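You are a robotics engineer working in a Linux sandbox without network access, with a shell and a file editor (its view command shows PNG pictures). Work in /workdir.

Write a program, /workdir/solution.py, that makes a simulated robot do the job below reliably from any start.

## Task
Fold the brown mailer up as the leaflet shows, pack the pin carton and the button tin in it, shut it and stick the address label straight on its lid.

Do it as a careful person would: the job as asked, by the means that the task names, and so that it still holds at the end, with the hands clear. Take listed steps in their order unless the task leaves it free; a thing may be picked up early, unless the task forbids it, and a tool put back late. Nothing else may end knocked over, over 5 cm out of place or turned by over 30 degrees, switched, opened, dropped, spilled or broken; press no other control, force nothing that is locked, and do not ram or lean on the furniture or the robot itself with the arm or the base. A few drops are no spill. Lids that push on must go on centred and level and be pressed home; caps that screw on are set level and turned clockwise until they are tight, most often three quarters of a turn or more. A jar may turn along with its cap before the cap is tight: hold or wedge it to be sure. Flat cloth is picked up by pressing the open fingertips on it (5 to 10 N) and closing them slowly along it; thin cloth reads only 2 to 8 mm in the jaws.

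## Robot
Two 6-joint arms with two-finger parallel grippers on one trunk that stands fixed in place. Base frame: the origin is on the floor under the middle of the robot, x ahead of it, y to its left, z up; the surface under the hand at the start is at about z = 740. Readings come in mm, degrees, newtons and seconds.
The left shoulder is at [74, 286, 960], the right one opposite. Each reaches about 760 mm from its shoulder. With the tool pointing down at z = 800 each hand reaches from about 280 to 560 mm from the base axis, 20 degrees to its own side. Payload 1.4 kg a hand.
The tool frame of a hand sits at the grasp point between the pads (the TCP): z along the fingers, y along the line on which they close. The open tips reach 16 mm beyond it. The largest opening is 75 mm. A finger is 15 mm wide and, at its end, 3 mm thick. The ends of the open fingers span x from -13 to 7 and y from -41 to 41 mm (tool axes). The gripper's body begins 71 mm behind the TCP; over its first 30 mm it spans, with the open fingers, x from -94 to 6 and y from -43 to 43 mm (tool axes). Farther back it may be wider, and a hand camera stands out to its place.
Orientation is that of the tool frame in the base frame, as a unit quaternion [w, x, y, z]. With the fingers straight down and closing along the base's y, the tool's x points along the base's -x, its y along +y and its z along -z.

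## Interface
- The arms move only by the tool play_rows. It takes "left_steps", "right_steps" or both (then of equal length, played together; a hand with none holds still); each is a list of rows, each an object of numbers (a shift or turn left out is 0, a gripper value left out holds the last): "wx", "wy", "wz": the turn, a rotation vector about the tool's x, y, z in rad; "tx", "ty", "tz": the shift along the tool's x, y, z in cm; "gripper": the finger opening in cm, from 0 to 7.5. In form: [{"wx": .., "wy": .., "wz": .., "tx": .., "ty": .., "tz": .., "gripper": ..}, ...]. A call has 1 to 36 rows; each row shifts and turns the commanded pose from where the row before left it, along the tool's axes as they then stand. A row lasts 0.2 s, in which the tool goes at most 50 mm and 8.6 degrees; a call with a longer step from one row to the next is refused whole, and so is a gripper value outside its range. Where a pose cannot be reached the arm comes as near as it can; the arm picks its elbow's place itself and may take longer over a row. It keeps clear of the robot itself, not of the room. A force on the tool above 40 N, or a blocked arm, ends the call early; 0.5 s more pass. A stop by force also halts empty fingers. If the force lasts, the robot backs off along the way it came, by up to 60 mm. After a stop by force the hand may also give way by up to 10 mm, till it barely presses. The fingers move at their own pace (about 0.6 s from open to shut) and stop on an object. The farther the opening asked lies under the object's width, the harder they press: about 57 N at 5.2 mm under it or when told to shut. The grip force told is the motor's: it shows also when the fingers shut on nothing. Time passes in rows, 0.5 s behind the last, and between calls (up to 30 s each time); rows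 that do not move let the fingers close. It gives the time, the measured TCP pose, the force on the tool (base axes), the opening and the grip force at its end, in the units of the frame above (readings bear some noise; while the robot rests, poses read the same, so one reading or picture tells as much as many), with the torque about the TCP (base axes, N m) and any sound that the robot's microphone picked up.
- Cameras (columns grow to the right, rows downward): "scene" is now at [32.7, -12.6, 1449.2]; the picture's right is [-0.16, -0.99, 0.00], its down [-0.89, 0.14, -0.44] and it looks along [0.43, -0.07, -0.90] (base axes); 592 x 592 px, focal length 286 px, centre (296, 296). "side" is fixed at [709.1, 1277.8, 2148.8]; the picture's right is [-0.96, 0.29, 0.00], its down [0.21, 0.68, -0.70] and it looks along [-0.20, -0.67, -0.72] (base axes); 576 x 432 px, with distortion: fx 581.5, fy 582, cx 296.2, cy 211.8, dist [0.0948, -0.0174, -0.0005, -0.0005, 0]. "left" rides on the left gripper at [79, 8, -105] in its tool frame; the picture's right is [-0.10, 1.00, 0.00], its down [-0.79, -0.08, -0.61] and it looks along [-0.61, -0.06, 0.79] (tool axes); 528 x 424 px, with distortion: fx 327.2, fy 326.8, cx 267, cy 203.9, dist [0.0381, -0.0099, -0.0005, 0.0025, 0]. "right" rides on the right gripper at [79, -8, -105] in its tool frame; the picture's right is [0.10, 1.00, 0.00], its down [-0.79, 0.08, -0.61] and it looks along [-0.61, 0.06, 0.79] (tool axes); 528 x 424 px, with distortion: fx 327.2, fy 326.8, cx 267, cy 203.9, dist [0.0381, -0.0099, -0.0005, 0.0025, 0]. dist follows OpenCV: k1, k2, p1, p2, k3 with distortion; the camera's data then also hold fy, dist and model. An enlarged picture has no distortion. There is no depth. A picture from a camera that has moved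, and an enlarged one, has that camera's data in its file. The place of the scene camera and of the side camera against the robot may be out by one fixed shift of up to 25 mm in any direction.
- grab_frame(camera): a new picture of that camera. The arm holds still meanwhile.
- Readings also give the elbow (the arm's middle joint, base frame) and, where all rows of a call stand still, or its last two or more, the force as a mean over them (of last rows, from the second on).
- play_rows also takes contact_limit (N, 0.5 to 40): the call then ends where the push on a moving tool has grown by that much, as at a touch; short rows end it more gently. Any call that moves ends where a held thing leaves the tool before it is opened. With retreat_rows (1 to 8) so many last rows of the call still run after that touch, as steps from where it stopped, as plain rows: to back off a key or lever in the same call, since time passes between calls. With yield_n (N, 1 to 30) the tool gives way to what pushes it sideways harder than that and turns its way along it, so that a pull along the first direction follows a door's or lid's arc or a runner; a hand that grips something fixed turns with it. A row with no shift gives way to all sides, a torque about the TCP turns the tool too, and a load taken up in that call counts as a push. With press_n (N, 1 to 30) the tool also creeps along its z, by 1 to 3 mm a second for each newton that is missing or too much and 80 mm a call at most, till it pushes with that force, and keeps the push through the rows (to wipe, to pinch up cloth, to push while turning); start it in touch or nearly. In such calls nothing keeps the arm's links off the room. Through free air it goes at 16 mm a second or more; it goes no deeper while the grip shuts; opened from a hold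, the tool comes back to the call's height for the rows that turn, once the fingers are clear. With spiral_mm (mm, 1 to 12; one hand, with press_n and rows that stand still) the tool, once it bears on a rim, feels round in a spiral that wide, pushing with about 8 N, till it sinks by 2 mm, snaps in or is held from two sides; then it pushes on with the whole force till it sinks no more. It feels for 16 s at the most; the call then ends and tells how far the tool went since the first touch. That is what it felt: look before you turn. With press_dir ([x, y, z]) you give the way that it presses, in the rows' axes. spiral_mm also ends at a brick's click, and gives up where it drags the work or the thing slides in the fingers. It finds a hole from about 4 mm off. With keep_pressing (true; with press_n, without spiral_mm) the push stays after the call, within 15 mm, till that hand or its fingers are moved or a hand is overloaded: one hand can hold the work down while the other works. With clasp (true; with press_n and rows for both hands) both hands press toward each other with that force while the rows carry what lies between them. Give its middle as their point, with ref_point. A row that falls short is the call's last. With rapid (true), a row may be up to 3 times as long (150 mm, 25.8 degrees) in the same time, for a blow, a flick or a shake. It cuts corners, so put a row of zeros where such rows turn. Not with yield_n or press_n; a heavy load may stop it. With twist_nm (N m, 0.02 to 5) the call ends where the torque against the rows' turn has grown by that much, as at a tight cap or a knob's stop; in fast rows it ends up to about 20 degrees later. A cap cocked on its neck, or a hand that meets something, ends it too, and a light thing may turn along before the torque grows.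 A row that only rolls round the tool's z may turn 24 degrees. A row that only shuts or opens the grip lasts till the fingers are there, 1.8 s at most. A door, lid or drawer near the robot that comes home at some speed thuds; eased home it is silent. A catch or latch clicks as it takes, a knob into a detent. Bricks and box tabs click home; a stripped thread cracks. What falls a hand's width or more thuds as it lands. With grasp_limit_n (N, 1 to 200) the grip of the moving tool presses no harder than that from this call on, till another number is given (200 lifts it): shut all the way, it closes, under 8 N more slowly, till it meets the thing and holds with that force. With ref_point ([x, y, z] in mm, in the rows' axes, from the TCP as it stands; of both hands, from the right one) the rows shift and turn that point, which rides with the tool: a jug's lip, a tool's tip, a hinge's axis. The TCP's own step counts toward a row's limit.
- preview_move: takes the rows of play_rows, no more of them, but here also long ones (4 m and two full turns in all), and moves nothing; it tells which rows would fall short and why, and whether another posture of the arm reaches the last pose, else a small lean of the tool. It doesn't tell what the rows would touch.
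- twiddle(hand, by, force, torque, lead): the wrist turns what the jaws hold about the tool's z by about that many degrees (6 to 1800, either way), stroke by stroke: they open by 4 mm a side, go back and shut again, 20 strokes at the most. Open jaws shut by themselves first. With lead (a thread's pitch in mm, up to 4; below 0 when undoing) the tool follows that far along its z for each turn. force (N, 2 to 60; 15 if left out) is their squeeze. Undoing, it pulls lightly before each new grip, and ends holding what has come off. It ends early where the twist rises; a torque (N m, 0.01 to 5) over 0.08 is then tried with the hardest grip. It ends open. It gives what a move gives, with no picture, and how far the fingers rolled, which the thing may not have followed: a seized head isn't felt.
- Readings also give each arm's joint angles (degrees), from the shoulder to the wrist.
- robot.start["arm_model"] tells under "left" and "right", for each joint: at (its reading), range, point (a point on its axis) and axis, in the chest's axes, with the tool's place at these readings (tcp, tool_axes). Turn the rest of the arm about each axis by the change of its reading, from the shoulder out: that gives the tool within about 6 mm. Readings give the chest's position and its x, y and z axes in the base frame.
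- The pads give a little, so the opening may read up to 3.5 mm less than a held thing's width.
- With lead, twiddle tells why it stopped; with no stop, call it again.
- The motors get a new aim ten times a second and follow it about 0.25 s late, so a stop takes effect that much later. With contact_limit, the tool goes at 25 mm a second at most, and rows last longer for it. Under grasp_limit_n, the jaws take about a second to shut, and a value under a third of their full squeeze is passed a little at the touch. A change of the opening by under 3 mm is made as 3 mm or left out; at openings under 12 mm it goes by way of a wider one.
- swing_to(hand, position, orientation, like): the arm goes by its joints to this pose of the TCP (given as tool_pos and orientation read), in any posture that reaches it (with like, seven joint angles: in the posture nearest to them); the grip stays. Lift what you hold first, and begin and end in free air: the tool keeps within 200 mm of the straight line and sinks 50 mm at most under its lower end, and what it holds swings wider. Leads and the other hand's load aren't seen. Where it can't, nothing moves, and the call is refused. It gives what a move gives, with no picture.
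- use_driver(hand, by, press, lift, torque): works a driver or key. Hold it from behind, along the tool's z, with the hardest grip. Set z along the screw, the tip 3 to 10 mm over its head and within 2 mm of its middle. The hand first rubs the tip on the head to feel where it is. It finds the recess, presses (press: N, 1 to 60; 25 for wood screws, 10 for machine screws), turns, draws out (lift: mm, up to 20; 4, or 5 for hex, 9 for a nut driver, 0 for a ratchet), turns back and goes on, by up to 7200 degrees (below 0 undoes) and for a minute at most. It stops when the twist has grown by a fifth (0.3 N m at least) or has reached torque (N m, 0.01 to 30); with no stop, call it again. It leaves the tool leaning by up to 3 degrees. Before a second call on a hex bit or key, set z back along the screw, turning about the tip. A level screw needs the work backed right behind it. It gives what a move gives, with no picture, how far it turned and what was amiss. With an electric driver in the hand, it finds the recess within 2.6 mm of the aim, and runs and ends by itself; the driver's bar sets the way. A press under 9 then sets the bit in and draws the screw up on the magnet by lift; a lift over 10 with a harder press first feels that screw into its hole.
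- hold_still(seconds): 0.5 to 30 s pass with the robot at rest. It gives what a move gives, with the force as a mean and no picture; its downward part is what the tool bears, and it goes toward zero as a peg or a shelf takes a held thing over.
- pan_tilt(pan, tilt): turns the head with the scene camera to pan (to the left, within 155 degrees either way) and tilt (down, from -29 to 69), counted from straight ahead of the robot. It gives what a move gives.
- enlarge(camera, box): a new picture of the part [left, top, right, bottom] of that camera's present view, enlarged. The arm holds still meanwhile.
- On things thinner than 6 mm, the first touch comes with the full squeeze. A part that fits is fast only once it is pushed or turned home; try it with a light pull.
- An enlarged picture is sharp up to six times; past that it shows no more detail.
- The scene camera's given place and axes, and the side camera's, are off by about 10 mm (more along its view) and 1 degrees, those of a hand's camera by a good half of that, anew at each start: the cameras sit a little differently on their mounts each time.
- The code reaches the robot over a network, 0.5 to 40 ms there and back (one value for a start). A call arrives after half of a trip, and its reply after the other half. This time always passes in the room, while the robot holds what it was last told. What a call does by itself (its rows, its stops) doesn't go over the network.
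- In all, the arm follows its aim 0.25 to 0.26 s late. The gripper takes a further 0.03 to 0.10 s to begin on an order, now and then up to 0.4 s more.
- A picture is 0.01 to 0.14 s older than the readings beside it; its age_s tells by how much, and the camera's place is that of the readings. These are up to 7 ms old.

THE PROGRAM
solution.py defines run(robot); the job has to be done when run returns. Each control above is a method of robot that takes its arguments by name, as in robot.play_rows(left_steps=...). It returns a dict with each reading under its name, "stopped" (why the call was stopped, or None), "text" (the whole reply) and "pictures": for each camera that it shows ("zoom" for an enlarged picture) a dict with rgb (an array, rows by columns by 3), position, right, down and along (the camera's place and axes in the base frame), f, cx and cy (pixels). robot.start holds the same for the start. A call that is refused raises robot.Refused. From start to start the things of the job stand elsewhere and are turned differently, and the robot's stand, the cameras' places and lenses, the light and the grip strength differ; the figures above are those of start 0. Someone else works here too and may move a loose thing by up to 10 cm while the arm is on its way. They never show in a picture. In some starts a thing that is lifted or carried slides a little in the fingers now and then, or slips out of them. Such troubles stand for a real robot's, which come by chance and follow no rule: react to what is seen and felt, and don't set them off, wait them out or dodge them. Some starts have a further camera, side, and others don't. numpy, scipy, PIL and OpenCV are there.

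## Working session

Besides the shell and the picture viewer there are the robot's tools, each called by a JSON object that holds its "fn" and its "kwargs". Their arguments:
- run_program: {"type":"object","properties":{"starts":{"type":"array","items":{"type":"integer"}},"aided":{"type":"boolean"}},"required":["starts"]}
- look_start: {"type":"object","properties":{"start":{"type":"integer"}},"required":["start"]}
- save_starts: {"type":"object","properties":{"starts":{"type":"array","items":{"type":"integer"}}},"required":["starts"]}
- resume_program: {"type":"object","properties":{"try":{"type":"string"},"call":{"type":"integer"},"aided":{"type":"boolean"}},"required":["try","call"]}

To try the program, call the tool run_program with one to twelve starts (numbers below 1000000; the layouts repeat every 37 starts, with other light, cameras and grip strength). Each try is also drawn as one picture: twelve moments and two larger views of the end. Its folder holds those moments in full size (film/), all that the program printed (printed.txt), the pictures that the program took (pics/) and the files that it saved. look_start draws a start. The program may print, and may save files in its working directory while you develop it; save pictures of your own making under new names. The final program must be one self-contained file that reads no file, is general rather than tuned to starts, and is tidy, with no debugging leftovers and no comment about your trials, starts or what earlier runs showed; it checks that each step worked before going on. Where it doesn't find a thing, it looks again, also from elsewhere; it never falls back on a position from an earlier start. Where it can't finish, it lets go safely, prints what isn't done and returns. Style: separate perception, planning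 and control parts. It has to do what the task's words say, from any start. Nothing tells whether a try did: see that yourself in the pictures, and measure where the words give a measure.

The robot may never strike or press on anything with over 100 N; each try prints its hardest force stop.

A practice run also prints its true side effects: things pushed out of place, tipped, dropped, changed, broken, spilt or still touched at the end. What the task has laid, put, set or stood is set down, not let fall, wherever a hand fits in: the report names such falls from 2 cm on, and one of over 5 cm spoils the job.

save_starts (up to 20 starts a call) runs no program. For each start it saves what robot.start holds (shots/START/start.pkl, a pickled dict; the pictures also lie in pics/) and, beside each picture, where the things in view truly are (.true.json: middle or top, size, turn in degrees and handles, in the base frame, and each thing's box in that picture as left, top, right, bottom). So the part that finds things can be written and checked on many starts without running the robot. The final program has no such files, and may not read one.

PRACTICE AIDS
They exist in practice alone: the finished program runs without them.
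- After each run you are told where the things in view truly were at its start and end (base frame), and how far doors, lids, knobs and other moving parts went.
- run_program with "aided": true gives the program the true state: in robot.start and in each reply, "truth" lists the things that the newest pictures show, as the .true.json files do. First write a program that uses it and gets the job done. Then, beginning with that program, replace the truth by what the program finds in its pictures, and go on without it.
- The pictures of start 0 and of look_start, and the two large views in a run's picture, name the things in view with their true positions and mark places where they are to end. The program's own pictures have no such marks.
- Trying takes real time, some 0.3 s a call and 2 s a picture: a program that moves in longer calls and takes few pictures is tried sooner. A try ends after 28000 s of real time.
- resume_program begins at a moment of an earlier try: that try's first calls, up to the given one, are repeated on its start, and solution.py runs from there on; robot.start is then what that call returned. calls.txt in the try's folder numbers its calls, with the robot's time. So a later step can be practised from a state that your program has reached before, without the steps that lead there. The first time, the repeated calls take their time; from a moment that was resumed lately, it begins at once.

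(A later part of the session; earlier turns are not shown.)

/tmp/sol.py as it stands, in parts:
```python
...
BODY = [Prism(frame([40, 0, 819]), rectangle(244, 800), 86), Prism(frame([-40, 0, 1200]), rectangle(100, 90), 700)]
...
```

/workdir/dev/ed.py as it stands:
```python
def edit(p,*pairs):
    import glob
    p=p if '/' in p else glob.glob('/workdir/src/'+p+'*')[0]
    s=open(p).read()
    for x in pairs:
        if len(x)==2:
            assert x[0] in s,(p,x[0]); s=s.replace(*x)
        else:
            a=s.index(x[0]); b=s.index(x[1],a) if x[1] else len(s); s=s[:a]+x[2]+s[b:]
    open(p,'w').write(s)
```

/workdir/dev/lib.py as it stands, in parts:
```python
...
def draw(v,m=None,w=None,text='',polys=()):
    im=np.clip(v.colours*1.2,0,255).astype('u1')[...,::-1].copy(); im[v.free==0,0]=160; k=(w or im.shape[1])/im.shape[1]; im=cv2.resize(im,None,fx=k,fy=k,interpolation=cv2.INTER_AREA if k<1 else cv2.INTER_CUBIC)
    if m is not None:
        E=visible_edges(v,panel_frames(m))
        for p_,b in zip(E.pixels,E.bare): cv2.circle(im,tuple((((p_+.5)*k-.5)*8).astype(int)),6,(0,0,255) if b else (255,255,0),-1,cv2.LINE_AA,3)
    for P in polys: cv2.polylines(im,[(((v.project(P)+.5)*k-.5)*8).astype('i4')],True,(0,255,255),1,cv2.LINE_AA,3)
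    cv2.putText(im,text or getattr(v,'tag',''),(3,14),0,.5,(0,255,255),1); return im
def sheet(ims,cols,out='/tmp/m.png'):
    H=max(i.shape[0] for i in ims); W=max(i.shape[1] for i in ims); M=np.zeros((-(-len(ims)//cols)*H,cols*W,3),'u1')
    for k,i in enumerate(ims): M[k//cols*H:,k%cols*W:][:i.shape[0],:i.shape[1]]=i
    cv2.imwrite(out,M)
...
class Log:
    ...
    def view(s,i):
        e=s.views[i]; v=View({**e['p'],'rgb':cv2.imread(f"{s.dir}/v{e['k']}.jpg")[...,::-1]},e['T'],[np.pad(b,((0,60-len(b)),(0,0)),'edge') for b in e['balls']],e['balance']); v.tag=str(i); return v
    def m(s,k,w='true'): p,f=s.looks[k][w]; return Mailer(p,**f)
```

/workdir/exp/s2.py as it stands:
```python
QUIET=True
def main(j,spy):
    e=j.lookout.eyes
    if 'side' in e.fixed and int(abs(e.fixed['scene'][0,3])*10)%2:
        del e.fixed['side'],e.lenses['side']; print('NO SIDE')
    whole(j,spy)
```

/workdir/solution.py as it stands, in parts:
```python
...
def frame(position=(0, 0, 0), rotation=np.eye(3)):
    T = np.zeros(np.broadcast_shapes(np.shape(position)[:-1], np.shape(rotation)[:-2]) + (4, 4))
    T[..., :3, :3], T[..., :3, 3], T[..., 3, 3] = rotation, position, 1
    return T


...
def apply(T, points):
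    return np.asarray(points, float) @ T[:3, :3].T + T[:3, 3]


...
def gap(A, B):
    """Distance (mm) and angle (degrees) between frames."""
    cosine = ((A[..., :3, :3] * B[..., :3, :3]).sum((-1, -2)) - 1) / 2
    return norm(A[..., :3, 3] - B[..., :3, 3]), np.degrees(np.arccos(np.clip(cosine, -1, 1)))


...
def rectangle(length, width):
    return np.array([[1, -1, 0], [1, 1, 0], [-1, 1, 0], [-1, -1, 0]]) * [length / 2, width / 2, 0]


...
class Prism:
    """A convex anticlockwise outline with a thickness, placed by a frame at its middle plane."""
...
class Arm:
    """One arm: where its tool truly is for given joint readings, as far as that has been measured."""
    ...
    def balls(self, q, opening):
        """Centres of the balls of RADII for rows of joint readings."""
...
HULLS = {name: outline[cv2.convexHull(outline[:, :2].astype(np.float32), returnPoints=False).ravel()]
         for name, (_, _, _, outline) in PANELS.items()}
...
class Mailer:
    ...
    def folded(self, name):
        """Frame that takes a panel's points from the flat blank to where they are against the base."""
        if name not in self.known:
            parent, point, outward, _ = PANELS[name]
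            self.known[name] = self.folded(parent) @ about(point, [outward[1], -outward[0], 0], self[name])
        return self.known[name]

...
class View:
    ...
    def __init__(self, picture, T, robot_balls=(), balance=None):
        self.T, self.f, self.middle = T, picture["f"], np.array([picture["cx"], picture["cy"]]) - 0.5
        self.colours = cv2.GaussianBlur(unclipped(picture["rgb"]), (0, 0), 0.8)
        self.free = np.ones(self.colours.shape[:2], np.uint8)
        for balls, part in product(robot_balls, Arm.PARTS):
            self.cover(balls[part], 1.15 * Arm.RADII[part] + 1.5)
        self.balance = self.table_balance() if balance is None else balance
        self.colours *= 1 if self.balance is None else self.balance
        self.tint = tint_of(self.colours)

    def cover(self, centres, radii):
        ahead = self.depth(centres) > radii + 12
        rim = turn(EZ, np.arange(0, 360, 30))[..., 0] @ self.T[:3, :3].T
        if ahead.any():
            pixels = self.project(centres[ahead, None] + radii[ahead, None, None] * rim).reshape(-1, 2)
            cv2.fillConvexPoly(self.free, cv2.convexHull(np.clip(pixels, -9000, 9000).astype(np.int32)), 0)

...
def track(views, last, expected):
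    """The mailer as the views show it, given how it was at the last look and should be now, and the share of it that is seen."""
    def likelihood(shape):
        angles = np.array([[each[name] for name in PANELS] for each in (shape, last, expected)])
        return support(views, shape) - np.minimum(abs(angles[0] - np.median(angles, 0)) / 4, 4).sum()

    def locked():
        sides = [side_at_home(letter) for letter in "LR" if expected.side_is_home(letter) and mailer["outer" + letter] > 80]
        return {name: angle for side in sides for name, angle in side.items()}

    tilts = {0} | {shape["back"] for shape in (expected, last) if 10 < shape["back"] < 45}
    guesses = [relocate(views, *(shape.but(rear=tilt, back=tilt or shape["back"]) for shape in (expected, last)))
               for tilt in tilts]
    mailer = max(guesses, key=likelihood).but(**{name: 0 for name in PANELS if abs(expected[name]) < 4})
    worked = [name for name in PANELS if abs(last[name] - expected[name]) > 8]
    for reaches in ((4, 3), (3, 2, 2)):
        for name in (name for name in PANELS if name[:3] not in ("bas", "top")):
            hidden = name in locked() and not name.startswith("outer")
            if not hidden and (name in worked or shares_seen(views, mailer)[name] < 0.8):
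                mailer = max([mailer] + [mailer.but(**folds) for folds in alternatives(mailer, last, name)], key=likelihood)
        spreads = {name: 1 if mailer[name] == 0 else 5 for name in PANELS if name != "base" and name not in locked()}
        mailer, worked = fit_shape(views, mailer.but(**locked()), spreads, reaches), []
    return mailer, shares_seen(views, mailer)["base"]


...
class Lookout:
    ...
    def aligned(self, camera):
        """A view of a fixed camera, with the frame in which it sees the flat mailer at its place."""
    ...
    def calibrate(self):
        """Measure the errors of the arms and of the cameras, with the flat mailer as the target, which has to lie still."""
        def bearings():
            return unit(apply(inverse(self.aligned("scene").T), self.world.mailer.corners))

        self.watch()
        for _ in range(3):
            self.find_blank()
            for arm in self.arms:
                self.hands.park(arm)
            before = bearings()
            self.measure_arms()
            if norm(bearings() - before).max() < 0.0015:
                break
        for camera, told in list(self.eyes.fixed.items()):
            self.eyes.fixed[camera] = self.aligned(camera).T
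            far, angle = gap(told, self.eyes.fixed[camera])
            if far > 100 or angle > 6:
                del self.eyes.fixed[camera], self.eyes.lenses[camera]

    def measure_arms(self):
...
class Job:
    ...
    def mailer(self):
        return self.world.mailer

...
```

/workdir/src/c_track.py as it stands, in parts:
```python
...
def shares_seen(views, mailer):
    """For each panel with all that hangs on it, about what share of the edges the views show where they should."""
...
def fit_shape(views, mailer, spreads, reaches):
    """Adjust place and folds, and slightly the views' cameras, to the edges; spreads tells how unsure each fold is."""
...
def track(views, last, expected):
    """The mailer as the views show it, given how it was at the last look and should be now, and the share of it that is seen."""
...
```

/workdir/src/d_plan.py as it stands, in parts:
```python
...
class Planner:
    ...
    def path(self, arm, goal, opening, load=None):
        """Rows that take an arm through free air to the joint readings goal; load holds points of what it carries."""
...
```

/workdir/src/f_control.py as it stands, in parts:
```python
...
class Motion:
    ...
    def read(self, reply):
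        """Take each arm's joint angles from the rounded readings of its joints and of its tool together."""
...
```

```bash
cd /workdir && cat > /tmp/s3.py <<'EOF'
exec(open('dev/lib.py').read())
import os
runs=[d for d in glob.glob('runs/*') if os.path.exists(d+'/log.pkl') and os.path.exists(d+'/v150.jpg') and int(d.split('/')[1].split('_')[0])>=100]
runs.sort(key=lambda d:-int(d.split('/')[1].split('_')[0]))
seen=set()
for d in runs:
    s=d.split('start')[1]
    if s in seen: continue
    L=Log(d.split('/')[1])
    if len(L.looks)<12 or L.m(0)['front']>3: continue
    seen.add(s)
    rows=[]
    for k in np.linspace(0,len(L.looks)-1,6).astype(int):
        vs=[L.view(i) for i in L.looks[k]['views']]; m=L.m(k,'est')
        fit_shape(vs,m,{},(3,2))
        rows.append([shares_seen([v],m)['base'] for v in vs])
    rows=np.array(rows); fx=[0]+([3] if rows.shape[1]==4 else [])
    print(s,' | '.join(f"{np.round(vs[i].T[:3,3],-2).astype(int)//100} {rows[0,i]:.2f} min {rows[:,i].min():.2f}" for i in range(len(vs)) if vs[i].T[2,3]>1200 or abs(vs[i].T[1,3])>800), f'all {rows.mean(1).min():.2f}')
EOF
timeout 500 python3 /tmp/s3.py
```

```text
54 [ 1  0 14] 0.97 min 0.86 | [ 3 11 17] 0.96 min 0.84 all 0.88
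58 [ 0  0 15] 0.97 min 0.89 all 0.87
57 [-1 19 15] 0.94 min 0.86 | [ 4 14 14] 0.95 min 0.82 all 0.90
119 [ 0  0 14] 0.68 min 0.68 | [ -2 -32  22] 0.64 min 0.64 all 0.76
51 [ 1  0 14] 0.97 min 0.89 | [ 8 16 15] 0.93 min 0.87 all 0.90
61 [ 0  0 14] 0.97 min 0.87 | [ 5 16 17] 0.95 min 0.80 all 0.89Traceback (most recent call last):
  File "/tmp/s3.py", line 17, in <module>
    rows=np.array(rows); fx=[0]+([3] if rows.shape[1]==4 else [])
ValueError: setting an array element with a sequence. The requested array has an inhomogeneous shape after 1 dimensions. The detected shape was (6,) + inhomogeneous part.
```

```bash
cd /workdir && python3 - <<'EOF'
s=open('/tmp/s3.py').read()
s=s.replace("    rows=np.array(rows); fx","    if len(set(map(len,rows)))>1: print(s,[np.round(r,2) for r in rows]); continue\n    rows=np.array(rows); fx")
open('/tmp/s3.py','w').write(s)
EOF
timeout 560 python3 /tmp/s3.py | cut -c1-200
```

```text
54 [ 1  0 14] 0.97 min 0.86 | [ 3 11 17] 0.96 min 0.84 all 0.88
58 [ 0  0 15] 0.97 min 0.89 all 0.87
57 [-1 19 15] 0.94 min 0.86 | [ 4 14 14] 0.95 min 0.82 all 0.90
119 [ 0  0 14] 0.68 min 0.68 | [ -2 -32  22] 0.64 min 0.64 all 0.76
51 [ 1  0 14] 0.97 min 0.89 | [ 8 16 15] 0.93 min 0.87 all 0.90
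61 [ 0  0 14] 0.97 min 0.87 | [ 5 16 17] 0.95 min 0.80 all 0.89
87 [array([0.7, 0.8, 0.8, 0.7, 0.9, 0.9]), array([0.9, 0.9, 0.9]), array([0.9, 0.9, 0.9]), array([0.9, 0.9, 0.9]), array([0.8, 0.9, 0.9]), array([0.9, 1. , 0.9])]
60 [ 1  0 14] 0.97 min 0.87 | [ -2 -37  19] 0.78 min 0.78 all 0.91
56 [ 0  0 14] 0.97 min 0.86 | [ 5 14 15] 0.95 min 0.84 all 0.88
81 [ 0  0 15] 0.97 min 0.87 | [ 6 17 13] 0.92 min 0.85 all 0.90
52 [ 0 21 16] 0.96 min 0.82 | [ -2 -27  15] 0.66 min 0.66 all 0.86
55 [array([0.6, 0.6, 0.6, 0.6, 0.7, 0.7, 0.5, 0. , 0.5, 0.6, 0.7, 0.8, 0.6, 0.6, 0.6]), array([0.9, 0.8, 0.8]), array([0.9, 0.8, 0.9]), array([0.9, 0.8, 0.9]), array([0.9, 0.9, 0.9]), array([0.9, 0.9,
46 [-5 22 15] 0.89 min 0.68 | [ 3 13 13] 0.90 min 0.86 all 0.83
39 [ 0  0 14] 0.97 min 0.85 | [ 8 22 13] 0.95 min 0.85 all 0.89
47 [array([0.6, 0.7, 0.6, 0.5, 0.6, 0.7, 0.8, 0.5, 0.5, 0.6, 0. , 0.5, 0.6, 0.8, 0.8, 0.5, 0.6, 0.7, 0.6, 0.5]), array([0.8, 0.8, 0.8, 0.8]), array([0.9, 0.9, 0.9, 0.9]), array([0.9, 0.9, 0.9, 0.8]), 
74 [-3 18 14] 0.74 min 0.74 | [ 2 13 12] 0.91 min 0.90 all 0.89
78 [ 0  0 14] 0.97 min 0.87 | [ -9 -42  22] 0.63 min 0.63 all 0.85
44 [ 0  0 15] 0.97 min 0.85 | [ 5 16 12] 0.89 min 0.87 all 0.82
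50 [ 0  0 14] 0.67 min 0.67 | [ 6 17 12] 0.94 min 0.92 all 0.81
42 [ 0  0 14] 0.80 min 0.80 | [ -2 -33  22] 0.69 min 0.69 all 0.84
49 [ 1  0 15] 0.95 min 0.86 | [ 6 16 14] 0.96 min 0.80 all 0.89
43 [ 0  0 14] 0.97 min 0.87 | [ 5 15 15] 0.96 min 0.84 all 0.86
82 [ 0  0 14] 0.69 min 0.69 | [ 7 18 18] 0.88 min 0.79 all 0.81
48 [-4 15 18] 0.94 min 0.86 | [-12  22  21] 0.84 min 0.84 all 0.89
59 [ 0  0 14] 0.97 min 0.83 | [ 6 14 18] 0.96 min 0.79 all 0.86
40 [ 1  0 15] 0.94 min 0.84 | [ 8 14 18] 0.94 min 0.82 all 0.84
53 [array([0.7, 0.9, 0.8, 0.4, 0.8, 0.9, 0.9, 0.4]), array([1. , 0.9, 1. , 0.3]), array([0.8, 0.8, 0.9, 0.2, 0.9, 0.8, 0.8, 0.2, 0.8, 0.8, 0.9, 0.2, 0.8, 0.8, 0.8, 0.2, 0.8, 0.8, 0.9, 0.2]), array([0.
36 [ 0  0 14] 0.97 min 0.86 | [ 9 15 22] 0.82 min 0.82 all 0.88
37 [ 0  0 14] 0.98 min 0.84 | [ 5 15 14] 0.93 min 0.82 all 0.87
68 [ 0  0 14] 0.97 min 0.89 | [ 7 15 15] 0.96 min 0.83 all 0.89
38 [ 0  0 14] 0.95 min 0.88 | [ 5 21 21] 0.96 min 0.81 all 0.88
71 [ 0  0 15] 0.94 min 0.86 | [ 5 11 21] 0.94 min 0.87 all 0.86
35 [ 1  0 15] 0.96 min 0.88 | [ 2 11 15] 0.95 min 0.85 all 0.89
32 [ 0  0 15] 0.84 min 0.84 | [ -3 -25  18] 0.89 min 0.79 all 0.86
45 [ 0  0 14] 0.68 min 0.68 | [ 5 15 13] 0.80 min 0.80 all 0.80
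34 [ 0  0 14] 0.93 min 0.85 | [ 1 11 16] 0.60 min 0.60 all 0.79
31 [ 0  0 14] 0.96 min 0.81 | [ 5 14 14] 0.96 min 0.86 all 0.83
30 [ 1  0 15] 0.97 min 0.86 | [ 9 13 22] 0.96 min 0.88 all 0.86
26 [ 0  0 15] 0.93 min 0.81 | [ 8 23 12] 0.94 min 0.85 all 0.86
25 [ 0  0 14] 0.98 min 0.86 | [ -5 -36  19] 0.73 min 0.73 all 0.85
24 [ 0  0 14] 0.97 min 0.87 | [ 3 15 16] 0.96 min 0.83 all 0.86
13 [array([0.7, 0.8, 0.8, 0.8, 0.7, 0.9, 0.9, 0.8]), array([0.8, 0.9, 0.9, 0.9]), array([0.9, 0.9, 0.9, 0.9]), array([0.9, 0.9, 0.9, 0.9]), array([0.9, 0.9, 0.9, 0.9]), array([0.9, 0.9, 0.8, 0.8])]
17 [ 1  0 14] 0.97 min 0.84 | [ 4 23 19] 0.96 min 0.81 all 0.83
2 [ 0 20 15] 0.95 min 0.82 | [ 5 15 13] 0.96 min 0.88 all 0.86
16 [array([0.7, 0.9, 0.8, 0.6, 0.8, 0.9, 0.9, 0.6]), array([0.9, 0.8, 0.8, 0.8]), array([0.9, 0.9, 0.8, 0.9]), array([0.9, 0.9, 0.8, 0.9]), array([0.9, 0.9, 0.9, 0.8]), array([0.9, 0.9, 0.8, 0.8])]
33 [ 0  0 15] 0.97 min 0.86 | [ 4 17 12] 0.95 min 0.84 all 0.86
27 [ 0  0 14] 0.95 min 0.88 | [ 5 14 14] 0.94 min 0.79 all 0.85
4 [ 0  0 14] 0.96 min 0.84 | [ 6 16 14] 0.94 min 0.89 all 0.85
14 [ 0  0 15] 0.97 min 0.87 | [ 5 10 21] 0.96 min 0.84 all 0.84
22 [ 0  0 14] 0.97 min 0.84 | [ 6 19 17] 0.95 min 0.88 all 0.85
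8 [ 0  0 14] 0.70 min 0.70 | [ -4 -38  22] 0.55 min 0.55 all 0.74
1 [ 0  0 14] 0.96 min 0.86 | [ 4 11 21] 0.97 min 0.86 all 0.87
19 [ 0  0 14] 0.98 min 0.88 | [ 1 16 12] 0.94 min 0.90 all 0.87
23 [ 1  0 15] 0.97 min 0.81 | [ 8 20 14] 0.93 min 0.86 all 0.85
21 [ 0  0 14] 0.96 min 0.87 | [ 9 18 13] 0.92 min 0.92 all 0.86
15 [ 0  0 14] 0.98 min 0.87 | [  0 -27  20] 0.83 min 0.60 all 0.78
10 [array([0.6, 0.7, 0.6, 0.6, 0.7, 0.7, 0.7, 0.6, 0.6, 0.6, 0. , 0.5, 0.7, 0.8, 0.8, 0.6, 0.6, 0.6, 0.6, 0.6]), array([0.9, 0.9, 0.9, 0.8]), array([0.9, 0.8, 0.9, 0.9]), array([0.9, 0.8, 0.9, 0.9]), 
29 [ 0 10 13] 0.96 min 0.87 | [-9 16 21] 0.96 min 0.88 all 0.86
9 [ 1  0 14] 0.98 min 0.91 | [ 7 17 12] 0.88 min 0.85 all 0.91
7 [ 0  0 14] 0.98 min 0.84 | [ 5 13 19] 0.96 min 0.88 all 0.86
5 [ 0  0 14] 0.81 min 0.81 | [ 8 17 12] 0.92 min 0.83 all 0.86
12 [ 0  0 15] 0.95 min 0.88 | [ -3 -37  17] 0.77 min 0.77 all 0.85
11 [ 1  0 14] 0.92 min 0.87 | [ 6 15 15] 0.95 min 0.73 all 0.87
28 [ 0  0 15] 0.97 min 0.89 | [ -7 -33  21] 0.94 min 0.89 all 0.87
3 [ 0  0 15] 0.95 min 0.84 | [ 6 10 22] 0.97 min 0.86 all 0.82
20 [ 0 15 13] 0.92 min 0.51 | [-7 21 14] 0.73 min 0.64 all 0.51
6 [ 0  0 14] 0.97 min 0.21 | [ 2 12 16] 0.96 min 0.54 all 0.39
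```

```bash
cd /workdir && sed -n '/^def draw/,/^def load_ck/p' dev/lib.py | head -20; ls -d runs/*start47 runs/*start10 runs/*start18 runs/*start55 runs/*start13 | tr '\n' ' '; grep -vE '^[0-9]+ t=' runs/152_start55/trace.txt | head -14 | cut -c1-220
```

```text
def draw(v,m=None,w=None,text='',polys=()):
    im=np.clip(v.colours*1.2,0,255).astype('u1')[...,::-1].copy(); im[v.free==0,0]=160; k=(w or im.shape[1])/im.shape[1]; im=cv2.resize(im,None,fx=k,fy=k,interpolation=cv2.INTER_AREA if k<1 else cv2.INTER_CUBIC)
    if m is not None:
        E=visible_edges(v,panel_frames(m))
        for p_,b in zip(E.pixels,E.bare): cv2.circle(im,tuple((((p_+.5)*k-.5)*8).astype(int)),6,(0,0,255) if b else (255,255,0),-1,cv2.LINE_AA,3)
    for P in polys: cv2.polylines(im,[(((v.project(P)+.5)*k-.5)*8).astype('i4')],True,(0,255,255),1,cv2.LINE_AA,3)
    cv2.putText(im,text or getattr(v,'tag',''),(3,14),0,.5,(0,255,255),1); return im
def sheet(ims,cols,out='/tmp/m.png'):
    H=max(i.shape[0] for i in ims); W=max(i.shape[1] for i in ims); M=np.zeros((-(-len(ims)//cols)*H,cols*W,3),'u1')
    for k,i in enumerate(ims): M[k//cols*H:,k%cols*W:][:i.shape[0],:i.shape[1]]=i
    cv2.imwrite(out,M)
def offline(i):
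    st=shot(i);tr=layout(i);W=World(); A=[Arm(st,h) for h in HANDS]; V=[]; b=tr['brown mailer']; W.mailer=m=Mailer([*b['centre'][:2],b['yaw']])
    for c,p in st['pictures'].items():
        if c in HANDS: continue
        v=View(p,camera_frame(p),[a.balls(a.q,75)[0] for a in A])
        for a in A: v.cover(np.linspace(*linkage(a.q,a.side)[1][1:3],5),np.full(5,75.)); v.cover(a.balls(a.q,75)[0,52:57],np.full(5,70.))
        m2,sh=locate([v],m,60,0); v.T=m.base@inverse(m2.base)@v.T; V.append(v)
    W.edge=find_table_edge(V[:1]); W.things['leaflet']=find_leaflet(V)
    for n in ('pin carton','button tin'):
runs/101_start18 runs/102_start18 runs/103_start18 runs/104_start18 runs/110_start18 runs/111_start18 runs/112_start18 runs/115_start18 runs/122_start10 runs/122_start13 runs/123_start10 runs/123_start13 runs/124_start13 runs/129_start13 runs/143_start47 runs/152_start55 cal [306.1   8.4  33.7] [303.   5.  34.] 159
   fit label 40 d [ 8.4 10.5  0. ] [ 0.   0.  -0.6] q=0.99 err [ 8.2 12.1  0. ] -0.1 tilt 0
    address label err [-0.1  1.5] 0.5 at [ 377. -355.  815.]
   fit pin carton 42 d [ 0.2 -0.4  0. ] [0.  0.  0.2] q=0.87 err [4.  4.9 0.5] 0.5 tilt 0
    pin carton err [4.  4.9] 0.5 at [423. 455. 748.]
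   fit button tin 44 d [1.1 1.  0. ] [ 0.   0.  -0.1] q=0.84 err [4.5 1.  0.5] -0.0 tilt 0
    button tin err [4.5 1. ] -0.0 at [341. 338. 748.]
#113 t=256    ERR tL=35 iL=65 wL=75 [0.62, 0.62, 0.59, 0.71, 0.63]
  slide to [ 350.  -20. -100.]
#141 t=336 [390. -63. -34.]    [0.29, 0.96, 0.96]
  slide to [330. -20. -80.]
#158 t=384 [334. -33. -75.]    
  slide to [ 350.  -20. -110.]
#175 t=431 [ 352.  -20. -105.]    
```

```bash
cd /workdir && cat > /tmp/s4.py <<'EOF'
exec(open('dev/lib.py').read())
ims=[]
for r in ('152_start55','143_start47'):
    L=Log(r)
    for i in L.looks[0]['views'][:3]: ims.append(draw(L.view(i),L.m(0,'pred'),480))
sheet(ims,3)
EOF
python3 /tmp/s4.py; sed -n '/^BODY/,/^$/p' src/a_geom.py; sed -n '/^class Prism/,/^BODY/p' src/a_geom.py; sed -n '/^class World/,$p' src/b_model.py
```

```text
BODY = [Prism(frame([40, 0, 819]), rectangle(244, 800), 86), Prism(frame([-40, 0, 1200]), rectangle(100, 90), 700)]
TIP = np.array([0, 0, 16.0])

class Prism:
    """A convex anticlockwise outline with a thickness, placed by a frame at its middle plane."""

    def __init__(self, T, outline, thickness):
        self.T, self.outline, self.thickness = T, outline, thickness
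        self.planes = bounds(outline) @ inverse(T)

    def at(self, T):
        return Prism(T, self.outline, self.thickness)

    def distance(self, points):
        return outside(self.planes, self.thickness, points)


# =========================================================================== the robot

JOINTS = [0, 1, 3, 4, 5, 6]
LOW, HIGH = np.radians([[-148, -88, 2, -88, 2, -118], [173, 118, 175, 88, 178, 118]])
SHOULDER = np.array([60, -300, 960.0])
UPPER_ARM, FOREARM, CRANK = 264.0, np.hypot(245, 60), np.arctan2(60, 245)
BODY = [Prism(frame([40, 0, 819]), rectangle(244, 800), 86), Prism(frame([-40, 0, 1200]), rectangle(100, 90), 700)]
class World:
    """What is known of the table and of the things on it."""

    def __init__(self):
        self.mailer = self.label = None
        self.things = {"leaflet": Prism(frame([800, 0, 890]), rectangle(340, 900), 300)}
        self.edge = np.array([1, 0, -330.0])

    def on_table(self, points):
        """How far points lie behind the table's near edge."""
        return points[..., :2] @ self.edge[:2] + self.edge[2]
```

View /tmp/m.png

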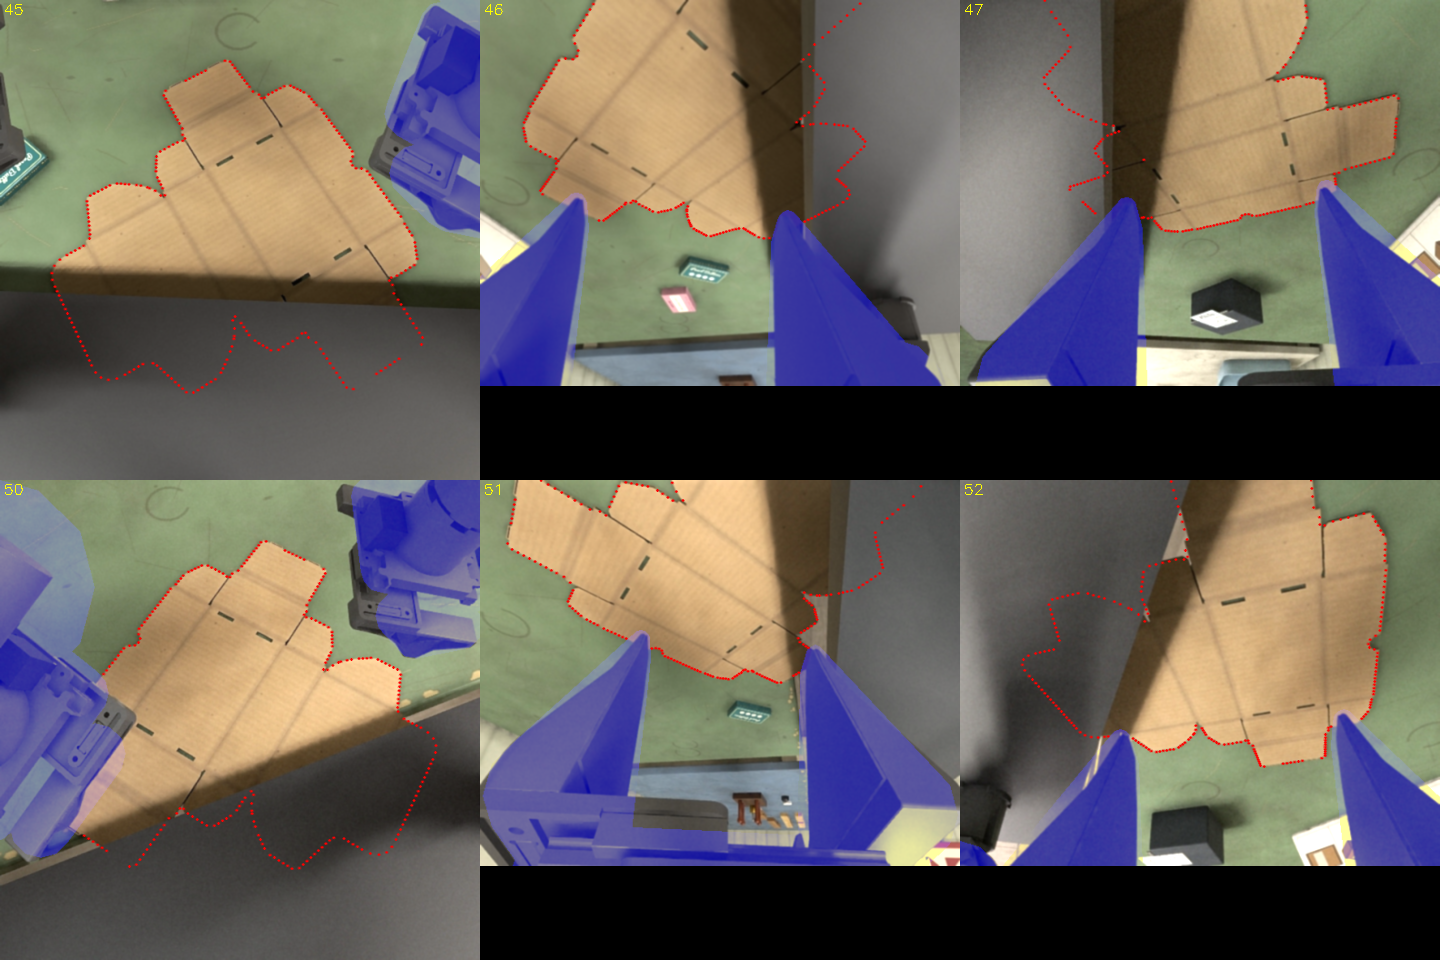

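```bash
cd /workdir && sed -n '/^def find_thing/,$p' src/c_see.py; cat > /tmp/s4.py <<'EOF'
exec(open('dev/lib.py').read())
ims=[]
for r in ('152_start55','143_start47','152_start119','152_start87','152_start52'):
    L=Log(r); lk=L.looks[0]; n=len(L.looks[-1]['views'])
    for hide in (0,1):
        vs=[L.view(i) for i in lk['views'][:n]]
        if hide:
            for v in vs: v.hide(BODY[0])
        m,sh=track(vs,L.m(0,'pred'),L.m(0,'pred'))
        print(r,hide,round(sh,2),np.round(m.place-L.m(0).place,1),{k:round(a) for k,a in m.folds.items() if abs(a)>4})
    if r in('152_start55','152_start119'): ims+= [draw(v,m,360) for v in vs]+[draw(vs[0],m,360)*0]*(4-n)
sheet(ims,4)
EOF
python3 /tmp/s4.py
```

```text
def find_thing(view, name, near, within):
    """Frame of an item or of the label, and its error in size; the label's y leads onto its dark feeder."""
    found = find_patches(view, name, ITEMS.get(name, LABEL), frame(near), within)
    if name not in ITEMS:
        red, blue = np.moveaxis(view.tint, -1, 0)
        grey = (blue > -0.1) & (abs(red) < 0.2) & (view.colours[..., 1] < 150)

        def on_feeder(T):
            return view.at(grey, apply(T, [[-42, 28, 0], [-42, 55, 0], [0, 60, 0], [42, 55, 0], [42, 28, 0]])).sum()
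        found = [(max(T, T @ frame(rotation=turn(EZ, 180)), key=on_feeder), error) for T, error in found]
        found = [(T, error) for T, error in found if on_feeder(T) > 2]
    return found[0] if found else (None, np.inf)


def table_chart(views):
    """Cells of the table's plane, those in which some view shows the table, and those in which one shows paper."""
    grid = table_grid(np.arange(100, 1000, 4), np.arange(-640, 640, 4))
    bare = np.any([view.at(view.table, grid) > 0.6 for view in views], 0).astype(np.uint8)
    bare = cv2.morphologyEx(cv2.morphologyEx(bare, cv2.MORPH_OPEN, np.ones((3, 9))), cv2.MORPH_CLOSE, np.ones((3, 7)))
    return grid, bare > 0, np.any([view.at(looks_like(view, "paper")[0], grid) for view in views], 0)


def find_table_edge(views):
    """The table's near edge, as a line (x, y, offset) with its normal pointing onto the table."""
    grid, bare, _ = table_chart(views)
    firsts = grid[bare.argmax(0), np.arange(bare.shape[1])][bare.any(0)]
    lines = np.array([[cosd(skew), sind(skew), -x] for skew in range(-16, 17) for x in range(110, 460, 3)])
    behind = lines[:, :2] @ firsts[:, :2].T + lines[:, 2:]
    return lines[((abs(behind) < 7).sum(1) - (behind < -12).sum(1)).argmax()]


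def find_leaflet(views):
    """A solid round the leaflet, which stands on the table and leans back."""
    grid, bare, paper = table_chart(views)
    far_side = (grid[..., 0] > 520) & (abs(grid[..., 1]) < 480)
    covered = cv2.morphologyEx((paper & ~bare & far_side).astype(np.uint8), cv2.MORPH_OPEN, np.ones((3, 3)))
    count, groups, sizes, _ = cv2.connectedComponentsWithStats(covered)
    if count < 2 or sizes[1:, cv2.CC_STAT_AREA].max() < 900:
        return None
    cells = grid[groups == 1 + sizes[1:, cv2.CC_STAT_AREA].argmax()]
    cells = cells[cells[:, 0] < cells[:, 0].min() + 140]
    outline = cells[cv2.convexHull(cells[:, :2].astype(np.float32), returnPoints=False).ravel()]
    foot = outline[outline[:, 0].argmin()]
    return Prism(about(foot, EY, 15) @ frame(foot + 110 * EZ), outline - foot, 380)
152_start55 0 0.62 [0.1 0.2 0.1] {'outerL': 31, 'topL': 14, 'innerL': 26, 'back_earL': 69}
152_start55 1 0.82 [0.1 0.2 0.1] {'outerL': 34, 'back_earL': 34}
143_start47 0 0.63 [-0.   0.4 -0. ] {}
143_start47 1 0.94 [ 0.1  0.4 -0. ] {'wingR': 95}
152_start119 0 0.77 [-0.3  0.1  0. ] {'tuck': 91}
152_start119 1 0.88 [-0.3  0.1  0. ] {'tuck': 34}
152_start87 0 0.67 [-0.3  0.2  0. ] {'front': 38}
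152_start87 1 0.96 [-0.7  0.1  0. ] {'front_earL': 10}
152_start52 0 0.89 [-0.5 -0.1  0. ] {}
152_start52 1 0.91 [-0.5 -0.1  0. ] {}
```

View /tmp/m.png

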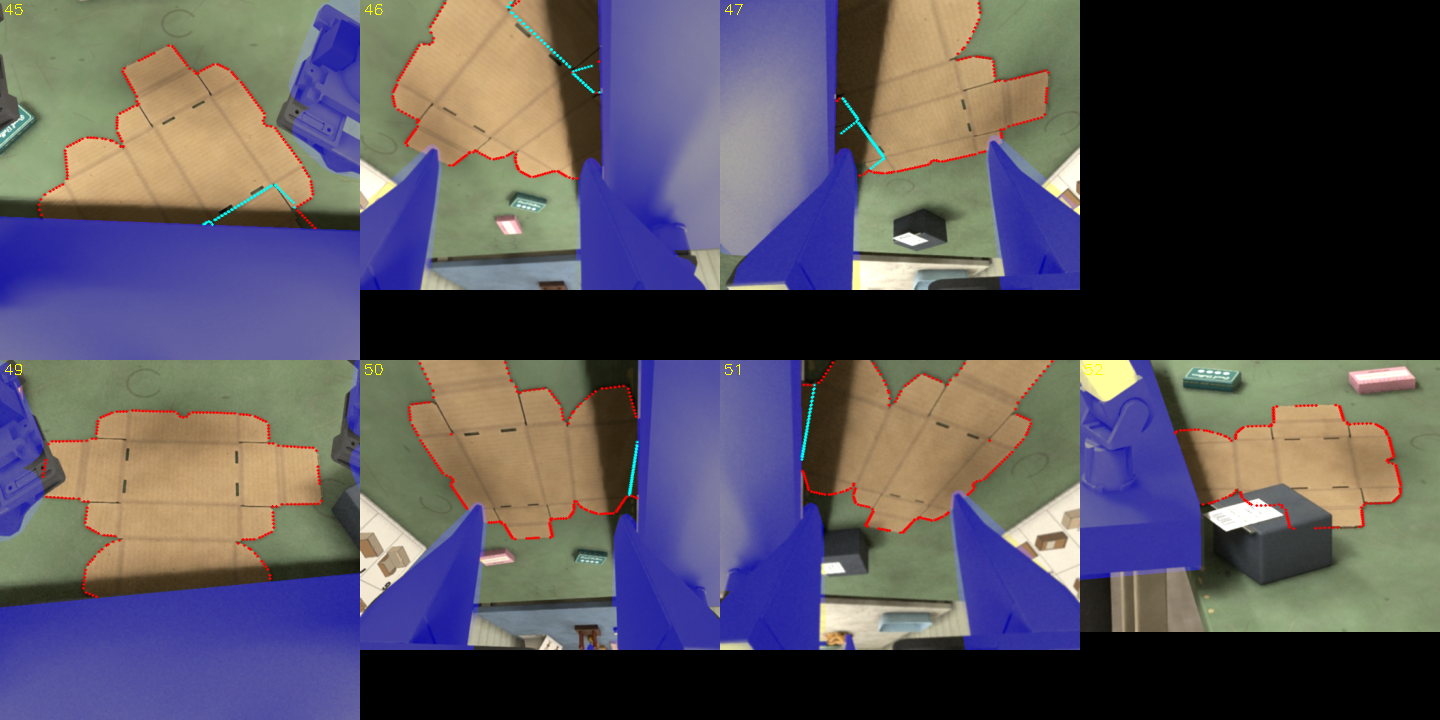

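```bash
cd /workdir && grep -n "^HULLS" src/*.py; python3 - <<'EOF'
exec(open('dev/ed.py').read())
edit('c_track',
('''    tilts = {0} |''','''    def doubtful(name):
        by_the_trunk = apply(mailer.base @ mailer.folded(name), HULLS[name])[:, 0].min() < 210
        return not (by_the_trunk and mailer[name] < 4) and shares_seen(views, mailer)[name] < 0.8

    tilts = {0} |'''),
("(name in worked or shares_seen(views, mailer)[name] < 0.8)","(name in worked or doubtful(name))"))
edit('c_see',('''            self.cover(balls[part], 1.15 * Arm.RADII[part] + 1.5)
''','''            self.cover(balls[part], 1.15 * Arm.RADII[part] + 1.5)
        self.hide(TRUNK)
'''))
edit('a',('''BODY = [Prism(frame([40, 0, 819]), rectangle(244, 800), 86), Prism(frame([-40, 0, 1200]), rectangle(100, 90), 700)]''',
'''TRUNK = Prism(frame([40, 0, 819]), rectangle(244, 800), 86)
BODY = [TRUNK, Prism(frame([-40, 0, 1200]), rectangle(100, 90), 700)]'''))
edit('g',('''            self.eyes.fixed[camera] = self.aligned(camera).T
            far, angle = gap(told, self.eyes.fixed[camera])
            if far > 100 or angle > 6:
                del self.eyes.fixed[camera], self.eyes.lenses[camera]
''','''            view = self.aligned(camera)
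            far, angle = gap(told, view.T)
            if far < 100 and angle < 6 and shares_seen([view], self.world.mailer)["base"] > 0.7:
                self.eyes.fixed[camera] = view.T
            else:  # something is in this camera's way
                del self.eyes.fixed[camera], self.eyes.lenses[camera]
'''))
EOF
head -12 dev/lib.py | cut -c1-250; python3 /tmp/s4.py;  python3 /tmp/s2.py 2>&1 | tail -1; cat src/*.py > solution.py; python3 /tmp/s2.py
```

```text
src/b_model.py:48:HULLS = {name: outline[cv2.convexHull(outline[:, :2].astype(np.float32), returnPoints=False).ravel()]
import sys,pickle,re,glob,json,time
for _f in sorted(glob.glob('/workdir/src/*.py')): exec(compile(open(_f).read(),_f,'exec'))
np.set_printoptions(suppress=True,linewidth=200,precision=1,legacy="1.25")
def layout(i):
    o={}
    for f in glob.glob(f'/workdir/shots/{i}/pics/*.true.json'):
        d=json.load(open(f)); d=d if isinstance(d,list) else d.get('things',d)
        for t in d: o[t['name']]=t
    return o
def shot(i): return pickle.load(open(f'/workdir/shots/{i}/start.pkl','rb'))
def offline(i,edge=300,leaf=760):
    st=shot(i);tr=layout(i);W=World()
152_start55 0 0.96 [0.  0.2 0.1] {}
152_start55 1 0.96 [0.  0.2 0.1] {}
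143_start47 0 0.94 [ 0.   0.4 -0. ] {}
143_start47 1 0.94 [ 0.   0.4 -0. ] {}
152_start119 0 0.91 [-0.3  0.1  0. ] {}
152_start119 1 0.91 [-0.3  0.1  0. ] {}
152_start87 0 0.96 [-0.7  0.1  0. ] {}
152_start87 1 0.96 [-0.7  0.1  0. ] {}
152_start52 0 0.91 [-0.5 -0.1  0. ] {}
152_start52 1 0.91 [-0.5 -0.1  0. ] {}
164 looks 4 repeats 0 [-427.5, -2078.3, 1982.0] 2 [20.7  0.6] False 0.4
136 looks 42 repeats 0 [499.5, 1728.4, 1816.7] 51 [16.5  0.2] True 0.97
137 looks 40 repeats 0 [51.3, -1848.3, 2141.1] 46 [0.  9.9] False 0.0
138 looks 40 repeats 2 [802.5, 1609.3, 1348.0] 48 [16.1  0.8] True 0.96
139 looks 30 repeats 0 [843.0, 1273.0, 2197.8] 37 [22.   0.4] True 0.97
140 looks 40 repeats 0 [666.7, 1561.6, 1742.7] 47 [20.6  0.7] True 0.96
141 looks 34 repeats 0 [924.6, 1296.5, 2241.1] 42 [13.6  0.4] True 0.98
144 looks 37 repeats 1 [637.1, 1772.2, 1380.0] 45 [21.7  1. ] True 0.95
149 looks 40 repeats 2 [55.1, 1460.9, 1326.7] 149 [14.6  0.6] True 0.93
151 looks 30 repeats 0 [-142.1, 1765.5, 1323.4] 124 [599.   18.9] False 0.43
152 looks 35 repeats 0 [-11.4, 1461.0, 1631.8] 137 [12.4  0.6] True 0.75
156 looks 164 repeats 120 [-100.9, -3060.4, 1547.7] 172 [0.  6.1] False 0.0
164 looks 4 repeats 0 [-427.5, -2078.3, 1982.0] 2 [19.7  0.6] False 0.52
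```

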